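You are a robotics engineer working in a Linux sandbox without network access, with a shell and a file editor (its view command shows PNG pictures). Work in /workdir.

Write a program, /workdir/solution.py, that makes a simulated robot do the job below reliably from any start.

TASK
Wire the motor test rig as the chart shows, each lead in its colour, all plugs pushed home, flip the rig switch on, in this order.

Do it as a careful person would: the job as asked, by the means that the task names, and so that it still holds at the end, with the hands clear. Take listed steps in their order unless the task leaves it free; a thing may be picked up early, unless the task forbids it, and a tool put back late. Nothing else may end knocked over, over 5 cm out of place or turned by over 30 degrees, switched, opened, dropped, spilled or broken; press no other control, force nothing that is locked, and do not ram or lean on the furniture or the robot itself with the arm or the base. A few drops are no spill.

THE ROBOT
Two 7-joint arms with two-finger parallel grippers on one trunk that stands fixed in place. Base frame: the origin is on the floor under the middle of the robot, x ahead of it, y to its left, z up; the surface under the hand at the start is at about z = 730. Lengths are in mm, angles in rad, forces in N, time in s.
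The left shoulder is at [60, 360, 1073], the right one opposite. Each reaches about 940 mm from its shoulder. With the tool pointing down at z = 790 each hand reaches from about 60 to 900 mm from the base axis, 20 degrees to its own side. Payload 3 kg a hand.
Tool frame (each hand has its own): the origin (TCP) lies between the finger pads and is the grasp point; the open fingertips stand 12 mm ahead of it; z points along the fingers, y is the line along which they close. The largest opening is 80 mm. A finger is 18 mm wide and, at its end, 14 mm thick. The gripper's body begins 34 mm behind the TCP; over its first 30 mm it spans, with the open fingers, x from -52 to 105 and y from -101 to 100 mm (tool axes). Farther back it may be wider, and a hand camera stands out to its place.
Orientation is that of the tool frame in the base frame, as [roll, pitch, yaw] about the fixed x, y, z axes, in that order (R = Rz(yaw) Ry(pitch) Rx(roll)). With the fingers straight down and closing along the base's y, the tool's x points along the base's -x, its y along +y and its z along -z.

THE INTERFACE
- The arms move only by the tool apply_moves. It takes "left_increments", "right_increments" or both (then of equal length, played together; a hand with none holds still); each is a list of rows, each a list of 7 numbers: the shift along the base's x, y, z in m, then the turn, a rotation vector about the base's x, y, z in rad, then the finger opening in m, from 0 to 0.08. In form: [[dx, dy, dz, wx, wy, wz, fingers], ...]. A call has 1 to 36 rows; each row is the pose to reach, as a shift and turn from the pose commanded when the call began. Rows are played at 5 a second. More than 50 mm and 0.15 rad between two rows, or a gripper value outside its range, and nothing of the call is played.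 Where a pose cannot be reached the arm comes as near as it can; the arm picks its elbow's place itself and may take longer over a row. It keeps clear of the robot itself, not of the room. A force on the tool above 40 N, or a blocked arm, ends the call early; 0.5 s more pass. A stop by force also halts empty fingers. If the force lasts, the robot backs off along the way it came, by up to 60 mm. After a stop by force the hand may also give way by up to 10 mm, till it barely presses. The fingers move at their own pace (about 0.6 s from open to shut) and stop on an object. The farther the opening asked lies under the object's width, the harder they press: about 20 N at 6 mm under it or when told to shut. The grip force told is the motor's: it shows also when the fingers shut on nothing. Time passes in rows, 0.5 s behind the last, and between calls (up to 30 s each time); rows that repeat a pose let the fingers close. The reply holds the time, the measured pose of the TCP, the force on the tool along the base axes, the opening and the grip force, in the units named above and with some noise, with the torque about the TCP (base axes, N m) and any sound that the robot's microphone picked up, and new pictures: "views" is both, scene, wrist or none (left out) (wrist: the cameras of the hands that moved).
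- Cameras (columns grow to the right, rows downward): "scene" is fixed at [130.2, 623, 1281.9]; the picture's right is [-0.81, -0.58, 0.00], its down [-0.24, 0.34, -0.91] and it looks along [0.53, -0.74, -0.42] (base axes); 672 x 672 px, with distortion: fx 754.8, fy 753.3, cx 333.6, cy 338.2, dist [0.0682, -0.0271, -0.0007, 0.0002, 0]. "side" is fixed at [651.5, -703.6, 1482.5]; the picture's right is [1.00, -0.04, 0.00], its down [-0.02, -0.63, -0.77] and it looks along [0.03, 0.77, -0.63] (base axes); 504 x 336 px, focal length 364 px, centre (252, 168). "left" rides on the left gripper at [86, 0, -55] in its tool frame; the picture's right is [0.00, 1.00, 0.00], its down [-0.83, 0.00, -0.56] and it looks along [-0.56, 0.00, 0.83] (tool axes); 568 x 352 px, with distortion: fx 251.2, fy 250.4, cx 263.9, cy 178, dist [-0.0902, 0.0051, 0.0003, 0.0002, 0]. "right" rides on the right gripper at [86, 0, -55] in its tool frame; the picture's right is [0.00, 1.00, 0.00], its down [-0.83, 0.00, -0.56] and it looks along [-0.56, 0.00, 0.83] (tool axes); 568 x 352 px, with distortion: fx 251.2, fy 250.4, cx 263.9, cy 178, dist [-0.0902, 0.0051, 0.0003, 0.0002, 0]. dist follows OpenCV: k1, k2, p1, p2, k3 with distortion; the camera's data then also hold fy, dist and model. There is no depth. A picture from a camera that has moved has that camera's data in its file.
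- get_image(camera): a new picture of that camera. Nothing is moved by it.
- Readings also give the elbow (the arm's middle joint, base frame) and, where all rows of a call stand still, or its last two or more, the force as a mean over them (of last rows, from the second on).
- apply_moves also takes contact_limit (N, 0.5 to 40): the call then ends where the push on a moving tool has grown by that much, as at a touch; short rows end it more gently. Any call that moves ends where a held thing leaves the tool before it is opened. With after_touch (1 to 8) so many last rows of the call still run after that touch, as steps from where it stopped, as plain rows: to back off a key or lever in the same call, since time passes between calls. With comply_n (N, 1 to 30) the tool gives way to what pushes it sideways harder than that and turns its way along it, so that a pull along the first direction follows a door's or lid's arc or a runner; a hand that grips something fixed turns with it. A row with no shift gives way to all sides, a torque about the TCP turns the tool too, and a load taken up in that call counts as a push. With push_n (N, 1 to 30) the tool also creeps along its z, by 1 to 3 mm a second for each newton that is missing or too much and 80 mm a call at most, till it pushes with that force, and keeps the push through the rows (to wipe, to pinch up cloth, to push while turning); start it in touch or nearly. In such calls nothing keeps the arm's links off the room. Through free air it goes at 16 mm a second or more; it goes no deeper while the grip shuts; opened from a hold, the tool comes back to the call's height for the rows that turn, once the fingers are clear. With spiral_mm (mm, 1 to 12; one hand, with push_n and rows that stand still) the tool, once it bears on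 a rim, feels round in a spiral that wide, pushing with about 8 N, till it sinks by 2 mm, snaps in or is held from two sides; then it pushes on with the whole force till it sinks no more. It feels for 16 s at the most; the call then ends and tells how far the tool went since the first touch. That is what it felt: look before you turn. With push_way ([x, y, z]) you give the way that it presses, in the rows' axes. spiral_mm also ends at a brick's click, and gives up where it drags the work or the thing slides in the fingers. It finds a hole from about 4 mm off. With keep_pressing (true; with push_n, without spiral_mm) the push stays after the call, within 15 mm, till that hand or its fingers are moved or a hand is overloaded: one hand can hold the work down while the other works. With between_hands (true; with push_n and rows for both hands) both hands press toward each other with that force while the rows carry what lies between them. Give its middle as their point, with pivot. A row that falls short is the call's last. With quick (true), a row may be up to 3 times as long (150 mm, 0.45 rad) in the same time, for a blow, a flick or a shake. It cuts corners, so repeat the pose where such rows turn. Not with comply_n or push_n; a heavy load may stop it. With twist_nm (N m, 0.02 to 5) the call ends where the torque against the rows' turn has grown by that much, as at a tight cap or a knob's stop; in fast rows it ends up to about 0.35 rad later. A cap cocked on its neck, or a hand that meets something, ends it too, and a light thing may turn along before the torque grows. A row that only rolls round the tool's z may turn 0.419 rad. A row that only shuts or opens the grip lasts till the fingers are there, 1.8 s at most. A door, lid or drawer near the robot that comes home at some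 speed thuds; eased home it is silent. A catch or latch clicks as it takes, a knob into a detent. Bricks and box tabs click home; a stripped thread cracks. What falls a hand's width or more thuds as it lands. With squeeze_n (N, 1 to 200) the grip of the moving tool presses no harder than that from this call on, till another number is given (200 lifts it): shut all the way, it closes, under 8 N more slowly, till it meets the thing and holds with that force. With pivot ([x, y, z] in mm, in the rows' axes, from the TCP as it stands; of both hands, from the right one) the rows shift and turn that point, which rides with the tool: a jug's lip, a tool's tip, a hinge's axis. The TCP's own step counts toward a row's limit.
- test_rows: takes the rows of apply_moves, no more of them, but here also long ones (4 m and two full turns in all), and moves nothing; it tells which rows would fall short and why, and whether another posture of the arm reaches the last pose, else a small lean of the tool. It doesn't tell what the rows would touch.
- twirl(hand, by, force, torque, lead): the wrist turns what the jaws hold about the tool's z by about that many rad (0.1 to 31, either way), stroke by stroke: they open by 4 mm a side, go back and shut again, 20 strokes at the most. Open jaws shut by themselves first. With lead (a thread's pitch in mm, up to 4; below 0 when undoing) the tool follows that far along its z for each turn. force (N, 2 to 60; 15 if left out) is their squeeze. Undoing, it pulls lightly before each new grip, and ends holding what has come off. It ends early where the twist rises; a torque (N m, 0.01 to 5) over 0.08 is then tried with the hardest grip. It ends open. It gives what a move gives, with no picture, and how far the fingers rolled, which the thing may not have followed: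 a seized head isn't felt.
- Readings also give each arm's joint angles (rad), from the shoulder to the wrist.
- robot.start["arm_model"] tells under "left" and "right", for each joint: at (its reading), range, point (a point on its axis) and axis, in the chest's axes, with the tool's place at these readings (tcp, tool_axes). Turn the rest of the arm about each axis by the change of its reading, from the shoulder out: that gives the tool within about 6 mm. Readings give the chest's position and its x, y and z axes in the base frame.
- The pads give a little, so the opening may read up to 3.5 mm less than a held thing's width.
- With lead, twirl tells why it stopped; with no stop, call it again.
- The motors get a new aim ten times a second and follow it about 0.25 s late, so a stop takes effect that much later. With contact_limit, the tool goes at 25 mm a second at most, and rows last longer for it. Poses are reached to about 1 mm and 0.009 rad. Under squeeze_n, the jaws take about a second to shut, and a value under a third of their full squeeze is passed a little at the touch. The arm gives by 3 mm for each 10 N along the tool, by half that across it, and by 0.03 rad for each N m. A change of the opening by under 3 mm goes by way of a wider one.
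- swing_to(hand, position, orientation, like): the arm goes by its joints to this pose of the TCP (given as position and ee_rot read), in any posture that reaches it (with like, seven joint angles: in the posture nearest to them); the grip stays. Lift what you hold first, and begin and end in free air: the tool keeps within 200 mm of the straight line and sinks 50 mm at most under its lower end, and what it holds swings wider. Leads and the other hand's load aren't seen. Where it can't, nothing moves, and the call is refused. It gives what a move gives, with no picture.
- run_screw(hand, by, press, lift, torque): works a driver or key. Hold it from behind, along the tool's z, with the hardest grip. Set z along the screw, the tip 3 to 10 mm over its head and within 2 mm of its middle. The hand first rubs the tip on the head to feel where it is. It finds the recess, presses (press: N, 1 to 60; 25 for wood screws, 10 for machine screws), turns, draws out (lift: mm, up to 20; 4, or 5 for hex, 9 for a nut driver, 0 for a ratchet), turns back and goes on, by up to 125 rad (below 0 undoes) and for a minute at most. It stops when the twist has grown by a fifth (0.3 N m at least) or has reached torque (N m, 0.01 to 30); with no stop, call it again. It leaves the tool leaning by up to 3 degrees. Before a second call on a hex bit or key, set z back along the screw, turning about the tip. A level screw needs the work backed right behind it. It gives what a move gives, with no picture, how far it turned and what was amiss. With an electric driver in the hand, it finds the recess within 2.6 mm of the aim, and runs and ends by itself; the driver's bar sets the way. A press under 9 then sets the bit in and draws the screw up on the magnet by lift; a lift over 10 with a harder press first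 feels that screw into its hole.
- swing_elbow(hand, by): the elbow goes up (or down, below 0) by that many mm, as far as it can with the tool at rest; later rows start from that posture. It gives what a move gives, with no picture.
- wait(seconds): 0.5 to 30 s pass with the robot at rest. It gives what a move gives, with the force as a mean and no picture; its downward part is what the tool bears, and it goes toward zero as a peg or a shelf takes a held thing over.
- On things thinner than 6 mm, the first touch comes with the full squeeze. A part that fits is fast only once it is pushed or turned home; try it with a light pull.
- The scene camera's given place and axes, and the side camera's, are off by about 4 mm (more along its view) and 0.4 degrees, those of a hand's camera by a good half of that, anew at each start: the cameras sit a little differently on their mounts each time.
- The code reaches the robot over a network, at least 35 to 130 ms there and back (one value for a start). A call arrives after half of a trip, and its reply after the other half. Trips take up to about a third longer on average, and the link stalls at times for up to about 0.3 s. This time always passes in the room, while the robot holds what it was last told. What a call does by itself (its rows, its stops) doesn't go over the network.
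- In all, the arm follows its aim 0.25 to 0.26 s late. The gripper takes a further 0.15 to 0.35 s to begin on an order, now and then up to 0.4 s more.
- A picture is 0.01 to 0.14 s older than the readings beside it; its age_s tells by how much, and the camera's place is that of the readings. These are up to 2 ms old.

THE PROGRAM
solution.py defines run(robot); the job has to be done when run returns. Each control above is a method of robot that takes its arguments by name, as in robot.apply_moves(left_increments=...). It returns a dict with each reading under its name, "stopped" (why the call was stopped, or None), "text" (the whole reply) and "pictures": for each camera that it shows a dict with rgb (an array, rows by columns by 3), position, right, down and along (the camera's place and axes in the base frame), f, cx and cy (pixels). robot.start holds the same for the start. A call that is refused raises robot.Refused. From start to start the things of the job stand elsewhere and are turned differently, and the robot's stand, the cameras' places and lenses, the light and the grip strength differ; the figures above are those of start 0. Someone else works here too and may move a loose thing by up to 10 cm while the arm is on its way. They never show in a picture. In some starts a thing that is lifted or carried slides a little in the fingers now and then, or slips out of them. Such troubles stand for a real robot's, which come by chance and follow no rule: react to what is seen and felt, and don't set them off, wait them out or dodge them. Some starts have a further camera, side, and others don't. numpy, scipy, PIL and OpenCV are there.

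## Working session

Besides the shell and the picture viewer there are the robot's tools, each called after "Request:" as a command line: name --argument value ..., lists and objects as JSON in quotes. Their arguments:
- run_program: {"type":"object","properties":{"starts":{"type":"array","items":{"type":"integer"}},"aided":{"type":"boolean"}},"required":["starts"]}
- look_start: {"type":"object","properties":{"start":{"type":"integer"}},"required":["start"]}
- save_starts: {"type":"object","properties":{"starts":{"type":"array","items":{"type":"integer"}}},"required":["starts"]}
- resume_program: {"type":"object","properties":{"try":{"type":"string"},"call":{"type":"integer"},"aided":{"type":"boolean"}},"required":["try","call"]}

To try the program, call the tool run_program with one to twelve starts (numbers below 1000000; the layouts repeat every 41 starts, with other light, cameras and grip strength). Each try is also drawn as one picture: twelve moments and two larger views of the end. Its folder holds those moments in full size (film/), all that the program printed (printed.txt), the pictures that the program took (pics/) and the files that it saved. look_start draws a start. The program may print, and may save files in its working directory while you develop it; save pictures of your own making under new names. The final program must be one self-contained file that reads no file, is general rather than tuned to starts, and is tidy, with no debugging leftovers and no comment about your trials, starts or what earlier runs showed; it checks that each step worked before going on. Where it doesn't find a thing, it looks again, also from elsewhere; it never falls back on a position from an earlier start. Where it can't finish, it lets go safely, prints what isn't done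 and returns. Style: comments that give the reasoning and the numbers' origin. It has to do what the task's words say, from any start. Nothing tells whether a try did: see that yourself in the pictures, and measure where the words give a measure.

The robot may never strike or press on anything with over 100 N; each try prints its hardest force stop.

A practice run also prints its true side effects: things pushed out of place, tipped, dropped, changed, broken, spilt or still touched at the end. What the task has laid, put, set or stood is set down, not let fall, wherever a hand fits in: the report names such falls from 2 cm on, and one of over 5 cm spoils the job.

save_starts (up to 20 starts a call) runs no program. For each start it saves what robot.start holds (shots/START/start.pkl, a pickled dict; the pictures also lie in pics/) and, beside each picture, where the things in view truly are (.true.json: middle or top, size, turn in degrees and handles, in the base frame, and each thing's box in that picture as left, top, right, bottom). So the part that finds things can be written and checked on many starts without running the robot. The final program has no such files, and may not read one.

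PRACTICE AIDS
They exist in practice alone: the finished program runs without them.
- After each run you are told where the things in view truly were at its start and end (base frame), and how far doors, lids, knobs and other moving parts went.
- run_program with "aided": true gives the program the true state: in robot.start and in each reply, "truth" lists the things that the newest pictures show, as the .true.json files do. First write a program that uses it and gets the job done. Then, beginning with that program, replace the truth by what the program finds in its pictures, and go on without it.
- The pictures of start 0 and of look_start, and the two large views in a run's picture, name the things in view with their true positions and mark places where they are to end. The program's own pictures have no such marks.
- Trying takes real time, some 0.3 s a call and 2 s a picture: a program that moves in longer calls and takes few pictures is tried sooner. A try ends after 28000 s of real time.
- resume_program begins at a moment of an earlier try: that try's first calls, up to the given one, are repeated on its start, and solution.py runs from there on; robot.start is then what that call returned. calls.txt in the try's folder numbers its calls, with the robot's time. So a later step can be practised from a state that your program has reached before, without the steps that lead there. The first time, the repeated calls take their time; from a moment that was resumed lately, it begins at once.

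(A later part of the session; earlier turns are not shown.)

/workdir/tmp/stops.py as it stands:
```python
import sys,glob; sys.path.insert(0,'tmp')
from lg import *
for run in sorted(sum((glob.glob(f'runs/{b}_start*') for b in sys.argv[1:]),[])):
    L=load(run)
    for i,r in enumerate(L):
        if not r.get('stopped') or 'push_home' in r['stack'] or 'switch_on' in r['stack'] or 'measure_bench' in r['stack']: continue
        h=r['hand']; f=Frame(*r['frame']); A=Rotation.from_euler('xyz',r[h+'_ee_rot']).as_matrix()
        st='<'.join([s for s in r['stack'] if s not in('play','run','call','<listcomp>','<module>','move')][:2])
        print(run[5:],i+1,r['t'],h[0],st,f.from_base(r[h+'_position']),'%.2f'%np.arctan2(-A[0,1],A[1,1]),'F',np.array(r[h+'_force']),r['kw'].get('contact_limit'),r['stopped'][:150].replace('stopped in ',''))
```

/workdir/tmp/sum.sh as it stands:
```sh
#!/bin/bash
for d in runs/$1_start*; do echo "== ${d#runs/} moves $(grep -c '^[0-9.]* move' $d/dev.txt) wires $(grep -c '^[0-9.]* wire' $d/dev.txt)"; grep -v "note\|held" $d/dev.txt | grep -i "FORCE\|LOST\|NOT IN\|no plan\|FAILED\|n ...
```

Request:
run_program --starts '[65,66,67,68,69,70,71,72,73,74,75,76]' --aided false

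```text
start 65: the program ran to its end; ended at 1183 s after 399 calls; force stops 0; side effects: none; picture: runs/018_start65/film.png
truly, at the start (base frame, mm): red test lead middle [540.0, 304.0, 733.0]; red test plug middle [637.0, 285.0, 736.0], turned 65.0 degrees; red test plug middle [618.0, 243.0, 736.0], turned 65.0 degrees; black test lead middle [540.0, 165.0, 733.0]; black test plug middle [636.0, 143.0, 736.0], turned 64.0 degrees; black test plug middle [616.0, 102.0, 736.0], turned 64.0 degrees; green test lead middle [431.0, 30.0, 733.0]; green test plug middle [529.0, 20.0, 736.0], turned 72.0 degrees; green test plug middle [515.0, -23.0, 736.0], turned 71.0 degrees; yellow test lead middle [549.0, 12.0, 733.0]; yellow test plug middle [642.0, -18.0, 736.0], turned 59.0 degrees; yellow test plug middle [619.0, -57.0, 736.0], turned 59.0 degrees; blue test lead middle [502.0, -136.0, 733.0]; blue test plug middle [593.0, -102.0, 736.0], turned 97.0 degrees; blue test plug middle [599.0, -147.0, 736.0], turned 97.0 degrees; rig switch middle [720.0, 157.0, 813.0], slid to 0.0 (shut 0.0, open 10.0)
truly, at the end (base frame, mm): red test lead middle [574.0, 117.0, 761.0]; red test plug middle [663.0, 71.0, 783.0], turned -90.0 degrees; red test plug middle [662.0, 170.0, 783.0], turned -89.0 degrees; black test lead middle [573.0, 83.0, 760.0]; black test plug middle [663.0, 134.0, 783.0], turned 90.0 degrees; black test plug middle [663.0, 35.0, 783.0], turned 90.0 degrees; green test lead middle [573.0, -122.0, 759.0]; green test plug middle [662.0, -77.0, 783.0], turned 90.0 degrees; green test plug middle [662.0, -172.0, 783.0], turned 90.0 degrees; yellow test lead middle [577.0, -69.0, 758.0]; yellow test plug middle [662.0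, -5.0, 783.0], turned 90.0 degrees; yellow test plug middle [662.0, -136.0, 783.0], turned 90.0 degrees; blue test lead middle [582.0, -123.0, 758.0]; blue test plug middle [662.0, -41.0, 783.0], turned 90.0 degrees; blue test plug middle [662.0, -208.0, 783.0], turned 90.0 degrees; rig switch middle [720.0, 147.0, 813.0], slid to 10.0 (shut 0.0, open 10.0)
truly, parts that move: rig switch slides from 0 (shut) to 10 (open) mm: 0 at the start, 0 to 10 on the way, 10 at the end
knob 166.07142857142858
Done: all five leads are wired as the chart shows, and the rig is on.

start 66: the program ran to its end; ended at 1003 s after 358 calls; force stops 0; side effects: none; picture: runs/018_start66/film.png
truly, at the start (base frame, mm): red test lead middle [589.0, 127.0, 733.0]; red test plug middle [687.0, 138.0, 736.0], turned 83.0 degrees; red test plug middle [681.0, 92.0, 736.0], turned 83.0 degrees; black test lead middle [532.0, -7.0, 733.0]; black test plug middle [622.0, 32.0, 736.0], turned 102.0 degrees; black test plug middle [631.0, -12.0, 736.0], turned 99.0 degrees; green test lead middle [546.0, -73.0, 733.0]; green test plug middle [644.0, -63.0, 736.0], turned 85.0 degrees; green test plug middle [639.0, -108.0, 736.0], turned 82.0 degrees; yellow test lead middle [584.0, -184.0, 733.0]; yellow test plug middle [673.0, -143.0, 736.0], turned 101.0 degrees; yellow test plug middle [682.0, -188.0, 736.0], turned 101.0 degrees; blue test lead middle [569.0, -257.0, 733.0]; blue test plug middle [665.0, -238.0, 736.0], turned 87.0 degrees; blue test plug middle [663.0, -284.0, 736.0], turned 87.0 degrees; rig switch middle [770.0, 107.0, 813.0], slid to 0.0 (shut 0.0, open 10.0)
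truly, at the end (base frame, mm): red test lead middle [623.0, 69.0, 759.0]; red test plug middle [712.0, 120.0, 783.0], turned 90.0 degrees; red test plug middle [712.0, 21.0, 783.0], turned 90.0 degrees; black test lead middle [623.0, 33.0, 760.0]; black test plug middle [712.0, 84.0, 783.0], turned 90.0 degrees; black test plug middle [712.0, -15.0, 783.0], turned 90.0 degrees; green test lead middle [623.0, -172.0, 759.0]; green test plug middle [712.0, -127.0, 783.0], turned 90.0 degrees; green test plug middle [712.0, -222.0, 783.0], turned 90.0 degrees; yellow test lead middle [627.0, -118.0, 758.0]; yellow test plug middle [712.0, -55.0, 783.0], turned 90.0 degrees; yellow test plug middle [712.0, -186.0, 783.0], turned 90.0 degrees; blue test lead middle [632.0, -172.0, 758.0]; blue test plug middle [712.0, -91.0, 783.0], turned 90.0 degrees; blue test plug middle [712.0, -258.0, 783.0], turned 90.0 degrees; rig switch middle [770.0, 97.0, 813.0], slid to 10.0 (shut 0.0, open 10.0)
truly, parts that move: rig switch slides from 0 (shut) to 10 (open) mm: 0 at the start, 0 to 10 on the way, 10 at the end
knob 166.25865580448064
Done: all five leads are wired as the chart shows, and the rig is on.

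start 67: the program ran to its end; ended at 1033 s after 369 calls; force stops 1, the hardest at 40 N; side effects: none; picture: runs/018_start67/film.png
truly, at the start (base frame, mm): red test lead middle [594.0, 231.0, 733.0]; red test plug middle [692.0, 226.0, 736.0], turned 73.0 degrees; red test plug middle [679.0, 181.0, 736.0], turned 73.0 degrees; black test lead middle [514.0, 74.0, 733.0]; black test plug middle [599.0, 122.0, 736.0], turned 106.0 degrees; black test plug middle [612.0, 78.0, 736.0], turned 106.0 degrees; green test lead middle [509.0, -43.0, 733.0]; green test plug middle [581.0, 24.0, 736.0], turned 120.0 degrees; green test plug middle [604.0, -15.0, 736.0], turned 120.0 degrees; yellow test lead middle [513.0, -157.0, 733.0]; yellow test plug middle [597.0, -106.0, 736.0], turned 108.0 degrees; yellow test plug middle [611.0, -150.0, 736.0], turned 108.0 degrees; blue test lead middle [523.0, -254.0, 733.0]; blue test plug middle [608.0, -207.0, 736.0], turned 106.0 degrees; blue test plug middle [621.0, -251.0, 736.0], turned 106.0 degrees; rig switch middle [770.0, 157.0, 813.0], slid to 0.0 (shut 0.0, open 10.0)
truly, at the end (base frame, mm): red test lead middle [623.0, 118.0, 759.0]; red test plug middle [712.0, 170.0, 783.0], turned 90.0 degrees; red test plug middle [712.0, 71.0, 783.0], turned 90.0 degrees; black test lead middle [623.0, 82.0, 761.0]; black test plug middle [712.0, 134.0, 783.0], turned 90.0 degrees; black test plug middle [713.0, 35.0, 783.0], turned 90.0 degrees; green test lead middle [623.0, -123.0, 759.0]; green test plug middle [712.0, -77.0, 783.0], turned 90.0 degrees; green test plug middle [712.0, -172.0, 783.0], turned 90.0 degrees; yellow test lead middle [625.0, -69.0, 762.0]; yellow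 test plug middle [713.0, -5.0, 783.0], turned 90.0 degrees; yellow test plug middle [712.0, -136.0, 783.0], turned 90.0 degrees; blue test lead middle [632.0, -122.0, 759.0]; blue test plug middle [713.0, -41.0, 783.0], turned 90.0 degrees; blue test plug middle [712.0, -208.0, 783.0], turned 90.0 degrees; rig switch middle [770.0, 147.0, 813.0], slid to 10.0 (shut 0.0, open 10.0)
truly, parts that move: rig switch slides from 0 (shut) to 10 (open) mm: 0 at the start, 0 to 10 on the way, 10 at the end
knob 166.0142105263158
Done: all five leads are wired as the chart shows, and the rig is on.

start 68: the program ran to its end; ended at 1101 s after 384 calls; force stops 0; side effects: none; picture: runs/018_start68/film.png
truly, at the start (base frame, mm): red test lead middle [376.0, 275.0, 733.0]; red test plug middle [474.0, 271.0, 736.0], turned 74.0 degrees; red test plug middle [461.0, 226.0, 736.0], turned 74.0 degrees; black test lead middle [400.0, 121.0, 734.0]; black test plug middle [487.0, 174.0, 736.0], turned 109.0 degrees; black test plug middle [494.0, 133.0, 736.0], turned 112.0 degrees; green test lead middle [420.0, 67.0, 734.0]; green test plug middle [512.0, 82.0, 736.0], turned 83.0 degrees; green test plug middle [519.0, 37.0, 736.0], turned 83.0 degrees; yellow test lead middle [423.0, -30.0, 733.0]; yellow test plug middle [520.0, -19.0, 736.0], turned 83.0 degrees; yellow test plug middle [515.0, -65.0, 736.0], turned 83.0 degrees; blue test lead middle [370.0, -178.0, 733.0]; blue test plug middle [468.0, -174.0, 736.0], turned 79.0 degrees; blue test plug middle [459.0, -219.0, 736.0], turned 79.0 degrees; rig switch middle [620.0, 207.0, 813.0], slid to 0.0 (shut 0.0, open 10.0)
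truly, at the end (base frame, mm): red test lead middle [473.0, 168.0, 759.0]; red test plug middle [562.0, 220.0, 783.0], turned 90.0 degrees; red test plug middle [562.0, 121.0, 783.0], turned 90.0 degrees; black test lead middle [473.0, 132.0, 760.0]; black test plug middle [563.0, 184.0, 783.0], turned 90.0 degrees; black test plug middle [562.0, 85.0, 783.0], turned 90.0 degrees; green test lead middle [475.0, -68.0, 760.0]; green test plug middle [562.0, -27.0, 783.0], turned 90.0 degrees; green test plug middle [562.0, -122.0, 783.0], turned 90.0 degrees; yellow test lead middle [477.0, -18.0, 758.0]; yellow test plug middle [562.0, 45.0, 783.0], turned 90.0 degrees; yellow test plug middle [562.0, -86.0, 783.0], turned 90.0 degrees; blue test lead middle [483.0, -73.0, 758.0]; blue test plug middle [562.0, 9.0, 783.0], turned 90.0 degrees; blue test plug middle [562.0, -158.0, 783.0], turned 90.0 degrees; rig switch middle [620.0, 197.0, 813.0], slid to 10.0 (shut 0.0, open 10.0)
truly, parts that move: rig switch slides from 0 (shut) to 10 (open) mm: 0 at the start, 0 to 10 on the way, 10 at the end
knob 166.0122340425532
Done: all five leads are wired as the chart shows, and the rig is on.

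start 69: the program ran to its end; ended at 988 s after 361 calls; force stops 0; side effects: none; picture: runs/018_start69/film.png
truly, at the start (base frame, mm): red test lead middle [594.0, 183.0, 733.0]; red test plug middle [676.0, 238.0, 736.0], turned 110.0 degrees; red test plug middle [691.0, 194.0, 736.0], turned 110.0 degrees; black test lead middle [568.0, 110.0, 733.0]; black test plug middle [663.0, 135.0, 736.0], turned 92.0 degrees; black test plug middle [664.0, 89.0, 736.0], turned 92.0 degrees; green test lead middle [479.0, 43.0, 733.0]; green test plug middle [574.0, 67.0, 736.0], turned 90.0 degrees; green test plug middle [575.0, 21.0, 736.0], turned 90.0 degrees; yellow test lead middle [515.0, -43.0, 733.0]; yellow test plug middle [609.0, -16.0, 736.0], turned 93.0 degrees; yellow test plug middle [611.0, -61.0, 736.0], turned 93.0 degrees; blue test lead middle [585.0, -206.0, 733.0]; blue test plug middle [662.0, -146.0, 736.0], turned 114.0 degrees; blue test plug middle [681.0, -188.0, 736.0], turned 114.0 degrees; rig switch middle [770.0, 157.0, 813.0], slid to 0.0 (shut 0.0, open 10.0)
truly, at the end (base frame, mm): red test lead middle [623.0, 118.0, 759.0]; red test plug middle [712.0, 170.0, 783.0], turned 90.0 degrees; red test plug middle [712.0, 71.0, 783.0], turned 90.0 degrees; black test lead middle [623.0, 83.0, 760.0]; black test plug middle [712.0, 134.0, 783.0], turned 90.0 degrees; black test plug middle [712.0, 35.0, 783.0], turned 90.0 degrees; green test lead middle [623.0, -127.0, 759.0]; green test plug middle [713.0, -77.0, 783.0], turned 90.0 degrees; green test plug middle [713.0, -172.0, 783.0], turned 89.0 degrees; yellow test lead middle [627.0, -68.0, 759.0]; yellow test plug middle [712.0, -5.0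, 783.0], turned 90.0 degrees; yellow test plug middle [713.0, -136.0, 783.0], turned 90.0 degrees; blue test lead middle [632.0, -122.0, 759.0]; blue test plug middle [712.0, -41.0, 783.0], turned 90.0 degrees; blue test plug middle [713.0, -208.0, 783.0], turned 89.0 degrees; rig switch middle [770.0, 147.0, 813.0], slid to 10.0 (shut 0.0, open 10.0)
truly, parts that move: rig switch slides from 0 (shut) to 10 (open) mm: 0 at the start, 0 to 10 on the way, 10 at the end
knob 166.1668502202643
Done: all five leads are wired as the chart shows, and the rig is on.

start 70: the program ran to its end; ended at 1156 s after 373 calls; force stops 0; side effects: none; picture: runs/018_start70/film.png
truly, at the start (base frame, mm): red test lead middle [432.0, 162.0, 733.0]; red test plug middle [529.0, 179.0, 736.0], turned 86.0 degrees; red test plug middle [526.0, 133.0, 736.0], turned 86.0 degrees; black test lead middle [394.0, 74.0, 733.0]; black test plug middle [491.0, 90.0, 736.0], turned 86.0 degrees; black test plug middle [488.0, 44.0, 736.0], turned 86.0 degrees; green test lead middle [419.0, -59.0, 733.0]; green test plug middle [501.0, -4.0, 736.0], turned 109.0 degrees; green test plug middle [517.0, -47.0, 736.0], turned 110.0 degrees; yellow test lead middle [405.0, -91.0, 734.0]; yellow test plug middle [505.0, -91.0, 736.0], turned 78.0 degrees; yellow test plug middle [490.0, -137.0, 736.0], turned 78.0 degrees; blue test lead middle [362.0, -191.0, 733.0]; blue test plug middle [458.0, -175.0, 736.0], turned 86.0 degrees; blue test plug middle [455.0, -221.0, 736.0], turned 86.0 degrees; rig switch middle [670.0, 157.0, 813.0], slid to 0.0 (shut 0.0, open 10.0)
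truly, at the end (base frame, mm): red test lead middle [523.0, 119.0, 759.0]; red test plug middle [612.0, 170.0, 783.0], turned 90.0 degrees; red test plug middle [612.0, 71.0, 783.0], turned 90.0 degrees; black test lead middle [523.0, 83.0, 760.0]; black test plug middle [612.0, 134.0, 783.0], turned 90.0 degrees; black test plug middle [612.0, 35.0, 783.0], turned 90.0 degrees; green test lead middle [523.0, -122.0, 759.0]; green test plug middle [612.0, -77.0, 783.0], turned 90.0 degrees; green test plug middle [612.0, -172.0, 783.0], turned 90.0 degrees; yellow test lead middle [527.0, -66.0, 765.0]; yellow test plug middle [612.0, -136.0, 783.0], turned -90.0 degrees; yellow test plug middle [612.0, -5.0, 783.0], turned -90.0 degrees; blue test lead middle [531.0, -125.0, 760.0]; blue test plug middle [613.0, -41.0, 783.0], turned 90.0 degrees; blue test plug middle [612.0, -208.0, 783.0], turned 90.0 degrees; rig switch middle [670.0, 147.0, 813.0], slid to 10.0 (shut 0.0, open 10.0)
truly, parts that move: rig switch slides from 0 (shut) to 10 (open) mm: 0 at the start, 0 to 10 on the way, 10 at the end
knob 165.9689440993789
Done: all five leads are wired as the chart shows, and the rig is on.

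start 71: the program ran to its end; ended at 1311 s after 440 calls; force stops 0; side effects: none; picture: runs/018_start71/film.png
truly, at the start (base frame, mm): red test lead middle [600.0, 372.0, 733.0]; red test plug middle [698.0, 369.0, 736.0], turned 75.0 degrees; red test plug middle [686.0, 325.0, 736.0], turned 75.0 degrees; black test lead middle [543.0, 248.0, 733.0]; black test plug middle [639.0, 228.0, 736.0], turned 65.0 degrees; black test plug middle [620.0, 186.0, 736.0], turned 65.0 degrees; green test lead middle [467.0, 99.0, 733.0]; green test plug middle [561.0, 129.0, 736.0], turned 94.0 degrees; green test plug middle [564.0, 83.0, 736.0], turned 94.0 degrees; yellow test lead middle [518.0, 11.0, 733.0]; yellow test plug middle [616.0, 16.0, 736.0], turned 79.0 degrees; yellow test plug middle [608.0, -29.0, 736.0], turned 79.0 degrees; blue test lead middle [465.0, -150.0, 733.0]; blue test plug middle [540.0, -87.0, 736.0], turned 117.0 degrees; blue test plug middle [560.0, -128.0, 736.0], turned 117.0 degrees; rig switch middle [720.0, 257.0, 813.0], slid to 0.0 (shut 0.0, open 10.0)
truly, at the end (base frame, mm): red test lead middle [573.0, 220.0, 759.0]; red test plug middle [662.0, 270.0, 783.0], turned 90.0 degrees; red test plug middle [662.0, 171.0, 783.0], turned 90.0 degrees; black test lead middle [573.0, 182.0, 761.0]; black test plug middle [662.0, 234.0, 783.0], turned 90.0 degrees; black test plug middle [662.0, 135.0, 783.0], turned 90.0 degrees; green test lead middle [573.0, -23.0, 759.0]; green test plug middle [662.0, 23.0, 783.0], turned 90.0 degrees; green test plug middle [663.0, -72.0, 783.0], turned 90.0 degrees; yellow test lead middle [577.0, 29.0, 758.0]; yellow test plug middle [662.0, 95.0,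 783.0], turned 90.0 degrees; yellow test plug middle [663.0, -36.0, 783.0], turned 90.0 degrees; blue test lead middle [582.0, -22.0, 758.0]; blue test plug middle [662.0, 59.0, 783.0], turned 90.0 degrees; blue test plug middle [663.0, -108.0, 783.0], turned 90.0 degrees; rig switch middle [720.0, 247.0, 813.0], slid to 10.0 (shut 0.0, open 10.0)
truly, parts that move: rig switch slides from 0 (shut) to 10 (open) mm: 0 at the start, 0 to 10 on the way, 10 at the end
knob 166.16740331491712
Done: all five leads are wired as the chart shows, and the rig is on.

start 72: the program ran to its end; ended at 1081 s after 370 calls; force stops 0; side effects: none; picture: runs/018_start72/film.png
truly, at the start (base frame, mm): red test lead middle [504.0, 182.0, 733.0]; red test plug middle [600.0, 159.0, 736.0], turned 63.0 degrees; red test plug middle [579.0, 118.0, 736.0], turned 63.0 degrees; black test lead middle [569.0, -60.0, 734.0]; black test plug middle [615.0, 19.0, 736.0], turned 131.0 degrees; black test plug middle [651.0, 2.0, 736.0], turned 136.0 degrees; green test lead middle [591.0, -38.0, 736.0]; green test plug middle [682.0, -53.0, 737.0], turned -91.0 degrees; green test plug middle [643.0, -113.0, 736.0], turned -153.0 degrees; yellow test lead middle [529.0, -192.0, 734.0]; yellow test plug middle [624.0, -162.0, 736.0], turned 97.0 degrees; yellow test plug middle [623.0, -204.0, 736.0], turned 97.0 degrees; blue test lead middle [523.0, -242.0, 734.0]; blue test plug middle [617.0, -258.0, 736.0], turned 66.0 degrees; blue test plug middle [605.0, -299.0, 736.0], turned 66.0 degrees; rig switch middle [770.0, 107.0, 813.0], slid to 0.0 (shut 0.0, open 10.0)
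truly, at the end (base frame, mm): red test lead middle [623.0, 69.0, 759.0]; red test plug middle [712.0, 120.0, 783.0], turned 90.0 degrees; red test plug middle [712.0, 21.0, 783.0], turned 90.0 degrees; black test lead middle [622.0, 33.0, 761.0]; black test plug middle [712.0, 84.0, 783.0], turned 90.0 degrees; black test plug middle [712.0, -15.0, 783.0], turned 90.0 degrees; green test lead middle [623.0, -173.0, 762.0]; green test plug middle [713.0, -222.0, 783.0], turned -90.0 degrees; green test plug middle [712.0, -127.0, 783.0], turned -90.0 degrees; yellow test lead middle [624.0, -118.0, 764.0]; yellow test plug middle [712.0, -55.0, 783.0], turned 90.0 degrees; yellow test plug middle [712.0, -186.0, 783.0], turned 90.0 degrees; blue test lead middle [631.0, -173.0, 765.0]; blue test plug middle [713.0, -258.0, 783.0], turned -90.0 degrees; blue test plug middle [713.0, -91.0, 783.0], turned -90.0 degrees; rig switch middle [770.0, 97.0, 813.0], slid to 10.0 (shut 0.0, open 10.0)
truly, parts that move: rig switch slides from 0 (shut) to 10 (open) mm: 0 at the start, 0 to 10 on the way, 10 at the end
knob 166.15515409139215
Done: all five leads are wired as the chart shows, and the rig is on.

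start 73: the program ran to its end; ended at 1096 s after 365 calls; force stops 0; side effects: none; picture: runs/018_start73/film.png
truly, at the start (base frame, mm): red test lead middle [491.0, 301.0, 733.0]; red test plug middle [585.0, 333.0, 736.0], turned 95.0 degrees; red test plug middle [589.0, 287.0, 736.0], turned 95.0 degrees; black test lead middle [419.0, 107.0, 733.0]; black test plug middle [502.0, 160.0, 736.0], turned 109.0 degrees; black test plug middle [517.0, 117.0, 736.0], turned 109.0 degrees; green test lead middle [422.0, 42.0, 733.0]; green test plug middle [514.0, 76.0, 736.0], turned 100.0 degrees; green test plug middle [520.0, 28.0, 736.0], turned 94.0 degrees; yellow test lead middle [491.0, -48.0, 733.0]; yellow test plug middle [579.0, -7.0, 736.0], turned 102.0 degrees; yellow test plug middle [589.0, -52.0, 736.0], turned 102.0 degrees; blue test lead middle [429.0, -119.0, 733.0]; blue test plug middle [524.0, -148.0, 736.0], turned 62.0 degrees; blue test plug middle [502.0, -177.0, 736.0], turned 67.0 degrees; rig switch middle [670.0, 207.0, 813.0], slid to 0.0 (shut 0.0, open 10.0)
truly, at the end (base frame, mm): red test lead middle [523.0, 170.0, 759.0]; red test plug middle [612.0, 220.0, 783.0], turned 90.0 degrees; red test plug middle [612.0, 121.0, 783.0], turned 90.0 degrees; black test lead middle [523.0, 133.0, 760.0]; black test plug middle [612.0, 184.0, 783.0], turned 90.0 degrees; black test plug middle [612.0, 85.0, 783.0], turned 90.0 degrees; green test lead middle [523.0, -71.0, 759.0]; green test plug middle [612.0, -27.0, 783.0], turned 90.0 degrees; green test plug middle [613.0, -122.0, 783.0], turned 90.0 degrees; yellow test lead middle [527.0, -19.0, 759.0]; yellow test plug middle [612.0,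 45.0, 783.0], turned 90.0 degrees; yellow test plug middle [613.0, -86.0, 783.0], turned 90.0 degrees; blue test lead middle [532.0, -72.0, 759.0]; blue test plug middle [612.0, 9.0, 783.0], turned 90.0 degrees; blue test plug middle [613.0, -158.0, 783.0], turned 90.0 degrees; rig switch middle [670.0, 197.0, 813.0], slid to 10.0 (shut 0.0, open 10.0)
truly, parts that move: rig switch slides from 0 (shut) to 10 (open) mm: 0 at the start, 0 to 10 on the way, 10 at the end
knob 166.23093447905478
Done: all five leads are wired as the chart shows, and the rig is on.

start 74: the program ran to its end; ended at 992 s after 342 calls; force stops 0; side effects: none; picture: runs/018_start74/film.png
truly, at the start (base frame, mm): red test lead middle [572.0, 255.0, 733.0]; red test plug middle [654.0, 309.0, 736.0], turned 109.0 degrees; red test plug middle [670.0, 266.0, 736.0], turned 109.0 degrees; black test lead middle [527.0, 189.0, 734.0]; black test plug middle [613.0, 199.0, 737.0], turned -70.0 degrees; black test plug middle [621.0, 161.0, 736.0], turned -116.0 degrees; green test lead middle [538.0, 115.0, 733.0]; green test plug middle [636.0, 83.0, 736.0], turned 61.0 degrees; green test plug middle [608.0, 54.0, 736.0], turned 68.0 degrees; yellow test lead middle [472.0, -5.0, 733.0]; yellow test plug middle [568.0, 13.0, 736.0], turned 87.0 degrees; yellow test plug middle [566.0, -33.0, 736.0], turned 88.0 degrees; blue test lead middle [589.0, -20.0, 733.0]; blue test plug middle [685.0, 2.0, 736.0], turned 89.0 degrees; blue test plug middle [684.0, -44.0, 736.0], turned 89.0 degrees; rig switch middle [770.0, 257.0, 813.0], slid to 0.0 (shut 0.0, open 10.0)
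truly, at the end (base frame, mm): red test lead middle [623.0, 218.0, 759.0]; red test plug middle [712.0, 270.0, 783.0], turned 90.0 degrees; red test plug middle [712.0, 171.0, 783.0], turned 90.0 degrees; black test lead middle [622.0, 183.0, 764.0]; black test plug middle [712.0, 135.0, 783.0], turned -90.0 degrees; black test plug middle [712.0, 234.0, 783.0], turned -90.0 degrees; green test lead middle [623.0, -22.0, 759.0]; green test plug middle [713.0, 23.0, 783.0], turned 90.0 degrees; green test plug middle [712.0, -72.0, 783.0], turned 90.0 degrees; yellow test lead middle [625.0, 31.0, 764.0]; yellow test plug middle [713.0, 95.0, 783.0], turned 90.0 degrees; yellow test plug middle [712.0, -36.0, 783.0], turned 90.0 degrees; blue test lead middle [630.0, -23.0, 764.0]; blue test plug middle [712.0, 59.0, 783.0], turned 90.0 degrees; blue test plug middle [712.0, -108.0, 783.0], turned 90.0 degrees; rig switch middle [770.0, 247.0, 813.0], slid to 10.0 (shut 0.0, open 10.0)
truly, parts that move: rig switch slides from 0 (shut) to 10 (open) mm: 0 at the start, 0 to 10 on the way, 10 at the end
knob 165.94972972972974
Done: all five leads are wired as the chart shows, and the rig is on.

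start 75: the program ran to its end; ended at 1034 s after 364 calls; force stops 0; side effects: none; picture: runs/018_start75/film.png
truly, at the start (base frame, mm): red test lead middle [591.0, 109.0, 733.0]; red test plug middle [659.0, 180.0, 736.0], turned 123.0 degrees; red test plug middle [684.0, 142.0, 736.0], turned 123.0 degrees; black test lead middle [549.0, -11.0, 733.0]; black test plug middle [647.0, -8.0, 736.0], turned 79.0 degrees; black test plug middle [638.0, -53.0, 736.0], turned 79.0 degrees; green test lead middle [588.0, -143.0, 735.0]; green test plug middle [677.0, -105.0, 736.0], turned 102.0 degrees; green test plug middle [686.0, -150.0, 736.0], turned 102.0 degrees; yellow test lead middle [482.0, -145.0, 733.0]; yellow test plug middle [577.0, -120.0, 736.0], turned 91.0 degrees; yellow test plug middle [577.0, -167.0, 736.0], turned 91.0 degrees; blue test lead middle [546.0, -276.0, 733.0]; blue test plug middle [642.0, -261.0, 736.0], turned 86.0 degrees; blue test plug middle [639.0, -307.0, 736.0], turned 86.0 degrees; rig switch middle [770.0, 57.0, 813.0], slid to 0.0 (shut 0.0, open 10.0)
truly, at the end (base frame, mm): red test lead middle [623.0, 19.0, 759.0]; red test plug middle [712.0, 70.0, 783.0], turned 90.0 degrees; red test plug middle [712.0, -29.0, 783.0], turned 90.0 degrees; black test lead middle [623.0, -18.0, 760.0]; black test plug middle [712.0, 34.0, 783.0], turned 90.0 degrees; black test plug middle [712.0, -65.0, 783.0], turned 90.0 degrees; green test lead middle [624.0, -219.0, 758.0]; green test plug middle [713.0, -177.0, 783.0], turned 90.0 degrees; green test plug middle [713.0, -272.0, 783.0], turned 90.0 degrees; yellow test lead middle [625.0, -165.0, 763.0]; yellow test plug middle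 [713.0, -105.0, 783.0], turned 90.0 degrees; yellow test plug middle [711.0, -236.0, 783.0], turned 90.0 degrees; blue test lead middle [632.0, -222.0, 759.0]; blue test plug middle [713.0, -141.0, 783.0], turned 90.0 degrees; blue test plug middle [713.0, -308.0, 783.0], turned 90.0 degrees; rig switch middle [770.0, 47.0, 813.0], slid to 10.0 (shut 0.0, open 10.0)
truly, parts that move: rig switch slides from 0 (shut) to 10 (open) mm: 0 at the start, 0 to 10 on the way, 10 at the end
knob 165.95677694770544
Done: all five leads are wired as the chart shows, and the rig is on.

start 76: the program ran to its end; ended at 963 s after 344 calls; force stops 0; side effects: none; picture: runs/018_start76/film.png
truly, at the start (base frame, mm): red test lead middle [602.0, 93.0, 734.0]; red test plug middle [680.0, 161.0, 736.0], turned 122.0 degrees; red test plug middle [691.0, 119.0, 736.0], turned 121.0 degrees; black test lead middle [626.0, 40.0, 734.0]; black test plug middle [719.0, 69.0, 736.0], turned 95.0 degrees; black test plug middle [724.0, 24.0, 736.0], turned 95.0 degrees; green test lead middle [639.0, -85.0, 733.0]; green test plug middle [729.0, -45.0, 736.0], turned 101.0 degrees; green test plug middle [738.0, -90.0, 736.0], turned 101.0 degrees; yellow test lead middle [576.0, -150.0, 733.0]; yellow test plug middle [674.0, -145.0, 736.0], turned 80.0 degrees; yellow test plug middle [665.0, -190.0, 736.0], turned 80.0 degrees; blue test lead middle [574.0, -274.0, 733.0]; blue test plug middle [672.0, -265.0, 736.0], turned 82.0 degrees; blue test plug middle [665.0, -310.0, 736.0], turned 82.0 degrees; rig switch middle [820.0, 107.0, 813.0], slid to 0.0 (shut 0.0, open 10.0)
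truly, at the end (base frame, mm): red test lead middle [673.0, 68.0, 759.0]; red test plug middle [762.0, 120.0, 783.0], turned 90.0 degrees; red test plug middle [762.0, 21.0, 783.0], turned 90.0 degrees; black test lead middle [672.0, 32.0, 764.0]; black test plug middle [762.0, -15.0, 783.0], turned -90.0 degrees; black test plug middle [762.0, 84.0, 783.0], turned -89.0 degrees; green test lead middle [673.0, -172.0, 759.0]; green test plug middle [762.0, -127.0, 783.0], turned 90.0 degrees; green test plug middle [762.0, -222.0, 783.0], turned 90.0 degrees; yellow test lead middle [677.0, -118.0, 758.0]; yellow test plug middle [762.0, -55.0, 783.0], turned 90.0 degrees; yellow test plug middle [762.0, -186.0, 783.0], turned 90.0 degrees; blue test lead middle [683.0, -173.0, 758.0]; blue test plug middle [762.0, -91.0, 783.0], turned 90.0 degrees; blue test plug middle [762.0, -258.0, 783.0], turned 90.0 degrees; rig switch middle [820.0, 97.0, 813.0], slid to 10.0 (shut 0.0, open 10.0)
truly, parts that move: rig switch slides from 0 (shut) to 10 (open) mm: 0 at the start, 0 to 10 on the way, 10 at the end
knob 166.33315789473684
Done: all five leads are wired as the chart shows, and the rig is on.
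```

```bash
cd /workdir; tmp/sum.sh 018; python tmp/stops.py 018; echo; cat runs/018_start75/dev.txt | tail -70
```

```text
== 018_start65 moves 7 wires 10
== 018_start66 moves 5 wires 10
== 018_start67 moves 5 wires 10
  FORCE 690.1 ['move', 'take', 'move_lead', 'begin_lead'] stopped in row 5 (right hand): the force on the tool
== 018_start68 moves 5 wires 10
  no plan green 2.0
== 018_start69 moves 5 wires 10
== 018_start70 moves 6 wires 10
== 018_start71 moves 7 wires 12
  NOT IN None [-135.45   23.14   92.76    0.     -0.3 ] None
  NOT IN None [-135.59 -126.16   91.06    0.     -0.3 ] None
== 018_start72 moves 6 wires 10
== 018_start73 moves 5 wires 11
  take [ 1.   1.4 41.  -0.   0. ] FAILED
== 018_start74 moves 5 wires 10
== 018_start75 moves 5 wires 10
== 018_start76 moves 4 wires 10
018_start65 293 896.8 l take<plug_in [-142.8  220.3   13.4] 0.08 F [-0.5  0.3  0.3] 4 row 3 (left hand): the force on the tool changed by as much as was asked; the commanded pose now lies on the row's line, as far along as th
018_start66 73 210.4 l take<plug_in [-129.6  291.7   13.3] 1.30 F [-0.2 -0.1  0.7] 4 row 6 (left hand): the force on the tool changed by as much as was asked; the commanded pose now lies on the row's line, as far along as th
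018_start67 242 690.1 r take<move_lead [-270.8  -53.8   11.9] 1.90 F [-0.7 -1.   1.1] 4 row 5 (right hand): the force on the tool passed its limit at 40 N (the readings are from after the stop); the commanded pose is now the me
018_start68 82 234.0 r take<move_lead [-233.6   75.2   12.3] 1.58 F [-0.4  0.  -0.1] 4 row 6 (right hand): the force on the tool changed by as much as was asked; the commanded pose now lies on the row's line, as far along as t
018_start74 277 809.8 l take<move_lead [-319.7 -109.4   12.1] -1.62 F [0.6 0.7 1.3] 4 row 5 (left hand): the force on the tool changed by as much as was asked; the commanded pose now lies on the row's line, as far along as th

  take [-1.1 -0.5 -0.8 -0.  -0. ] 10.5
  held [-133.579, 56.148, 80.277, 0.001, -0.466] [0.   0.   0.19 0.   0.03]
  in [-0.7  0.2  0.5  0.  -0. ] 0.16
  note black ([0.21, 0.15, 1.07], [[-148.2, 243.7, 5.5, 1.4]], [-168.0, 76.0, 4.0])
386.4 wire black 1 right 0.44 0
  take [-0.3  0.2  1.   0.   0. ] 10.5
  held [-133.17, 142.529, 80.632, -0.002, -0.463] [0.   0.   0.   0.   0.03]
  in [-0.3  0.3 -0.3  0.  -0. ] 0.15
  note red ([0.15, 0.15, 0.92], [], [-151.0, 133.0, 2.0])
  note black ([0.15, 0.15, 1.13], [], [-153.0, 100.0, 2.0])
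  note yellow ([0.13, 0.13, 0.92], [[-145.0, -48.0, 5.5, 0.0], [-145.8, -2.5, 5.5, 0.0]], [-302.0, -27.0, 3.0])
  note blue ([0.09, 0.1, 0.9], [[-80.2, -142.2, 5.5, -0.1], [-84.0, -188.2, 5.5, -0.1]], [-238.0, -153.0, 2.0])
  note green ([0.08, 0.09, 1.21], [[-36.5, -32.0, 5.5, 0.2], [-46.2, 12.8, 5.5, 0.2]], [-194.0, -32.0, 8.0])
    yellow  [2.26] 0.0
    blue  [0.85, 1.12] 0.4
    green  [1.76] 0.4
461.3 move blue right 0.45 31 [-237.1 -157.7   12.7    1.7    0. ] 1 [-280.  -250.    14.7    1.6    0. ]
  take [-0.3 -0.8 -0.4  0.  -0. ] 2.8
  note blue ([0.09, 0.11, 1.04], [[-139.2, -297.1, 5.5, -0.1], [-125.8, -224.5, 5.5, -0.0]], [-283.0, -243.0, 2.0])
533.0 wire blue 5 right 0.21 0
  take [1.1 0.8 0.1 0.  0. ] 10.2
  held [-137.251, -22.871, 81.18, -0.002, -0.471] [-0.17  0.   -0.1   0.    0.01]
  in [ 0.1  0.3 -0.7  0.  -0. ] 0.17
  note blue ([0.09, 0.15, 1.1], [[-163.9, -212.5, 6.1, -1.6]], [-167.0, -46.0, 11.0])
575.5 wire blue 9 right 0.18 0
  take [-0.   0.6 -0.6 -0.   0. ] 10.5
  held [-132.454, -189.542, 80.691, -0.002, -0.521] [-1.46  0.   -0.29  0.    0.05]
  in [-0.5  0.2 -0.3 -0.  -0. ] 0.19
  note red ([0.15, 0.15, 0.89], [], [-151.0, 133.0, 2.0])
  note black ([0.15, 0.15, 1.11], [], [-153.0, 100.0, 2.0])
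  note yellow ([0.13, 0.13, 0.95], [[-145.9, -2.4, 5.5, 0.1], [-145.0, -48.0, 5.5, -0.0]], [-302.0, -26.0, 3.0])
  note blue ([0.15, 0.15, 0.97], [], [-132.0, -103.0, 9.0])
  note green ([0.13, 0.14, 1.21], [[-36.5, -32.0, 5.2, 0.2], [-46.1, 12.9, 5.5, 0.2]], [-194.0, -32.0, 8.0])
    yellow  [0.59] 0.0
    green  [0.47] 0.2
645.3 move green right 0.27 31 [-193.5  -32.    12.8    1.7    0. ] 3 [-280.  -250.    14.7    1.6    0. ]
  take [0.1 0.8 0.2 0.  0. ] 2.7
  note green ([0.09, 0.09, 1.08], [[-130.4, -204.1, 5.5, 0.2], [-130.3, -267.6, 5.5, 0.2]], [-281.0, -252.0, 2.0])
721.0 wire green 6 right 0.2 0
  take [-0.  -0.4 -0.3 -0.   0. ] 10.2
  held [-135.426, -55.192, 83.157, 0.001, -0.474] [-0.67 -0.   -0.03  0.   -0.01]
  in [-0.4  0.4 -0.6  0.  -0. ] 0.2
  note green ([0.08, 0.15, 1.18], [[-145.5, -230.5, 5.8, -1.3]], [-169.0, -64.0, 6.0])
764.1 wire green 8 right 0.39 -0.3
  take [ 0.7 -0.6 -0.3  0.  -0. ] 10.4
  held [-137.673, -152.729, 80.18, -0.004, -0.434] [-0.85  0.   -0.17  0.   -0.03]
  in [-0.8  0.6 -0.1  0.  -0. ] 0.18
  note red ([0.15, 0.15, 0.92], [], [-151.0, 133.0, 2.0])
  note black ([0.15, 0.15, 1.1], [], [-154.0, 100.0, 3.0])
  note yellow ([0.1, 0.11, 0.75], [[-146.1, -2.4, 5.5, 0.0], [-156.5, -49.0, 5.5, -0.0]], [-306.0, -15.0, 3.0])
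  note blue ([0.15, 0.15, 1.14], [], [-132.0, -103.0, 7.0])
  note green ([0.15, 0.15, 1.11], [], [-151.0, -98.0, 5.0])
    yellow  [0.74] 0
834.1 move yellow right 0.74 24 [-2.85e+02  3.00e+00  1.27e+01  2.00e-01  0.00e+00] 3 [-280.  -250.    14.7    1.6    0. ]
  take [-0.  -0.1  0.6  0.   0. ] 2.5
  note yellow ([0.13, 0.14, 0.8], [[-109.1, -254.6, 5.5, 0.1], [-167.5, -182.8, 5.8, 0.5]], [-271.0, -286.0, 2.0])
901.4 wire yellow 4 right 0.32 0
  take [ 0.4  0.1 -0.4 -0.  -0. ] 10.5
  held [-138.701, 13.868, 79.901, 0.002, -0.464] [-0.34 -0.   -0.21  0.    0.04]
  in [ 0.2  0.6 -0.4 -0.  -0. ] 0.15
  note yellow ([0.14, 0.15, 0.89], [[-154.2, -157.5, 6.5, -1.5]], [-165.0, 9.0, 4.0])
942.8 wire yellow 7 right 0.36 0.15
  take [ 0.3 -0.1 -0.4 -0.   0. ] 10.8
  held [-135.874, -125.874, 84.446, -0.007, -0.471] [-0.5   0.   -0.31  0.   -0.04]
  in [-1.8  0.   2.   0.  -0. ] 0.23
gaps [0.0, 0.75, 0.0, -0.5, -0.25, -0.25, 0.0, 0.75, 0.25, 1.25]
knob 176.0963401506997
  switch [ 50.7 185.5  94.3  -0.    0.3] [0.1, 1.2, 0.4] None
knob 165.95677694770544
Done: all five leads are wired as the chart shows, and the rig is on.
```

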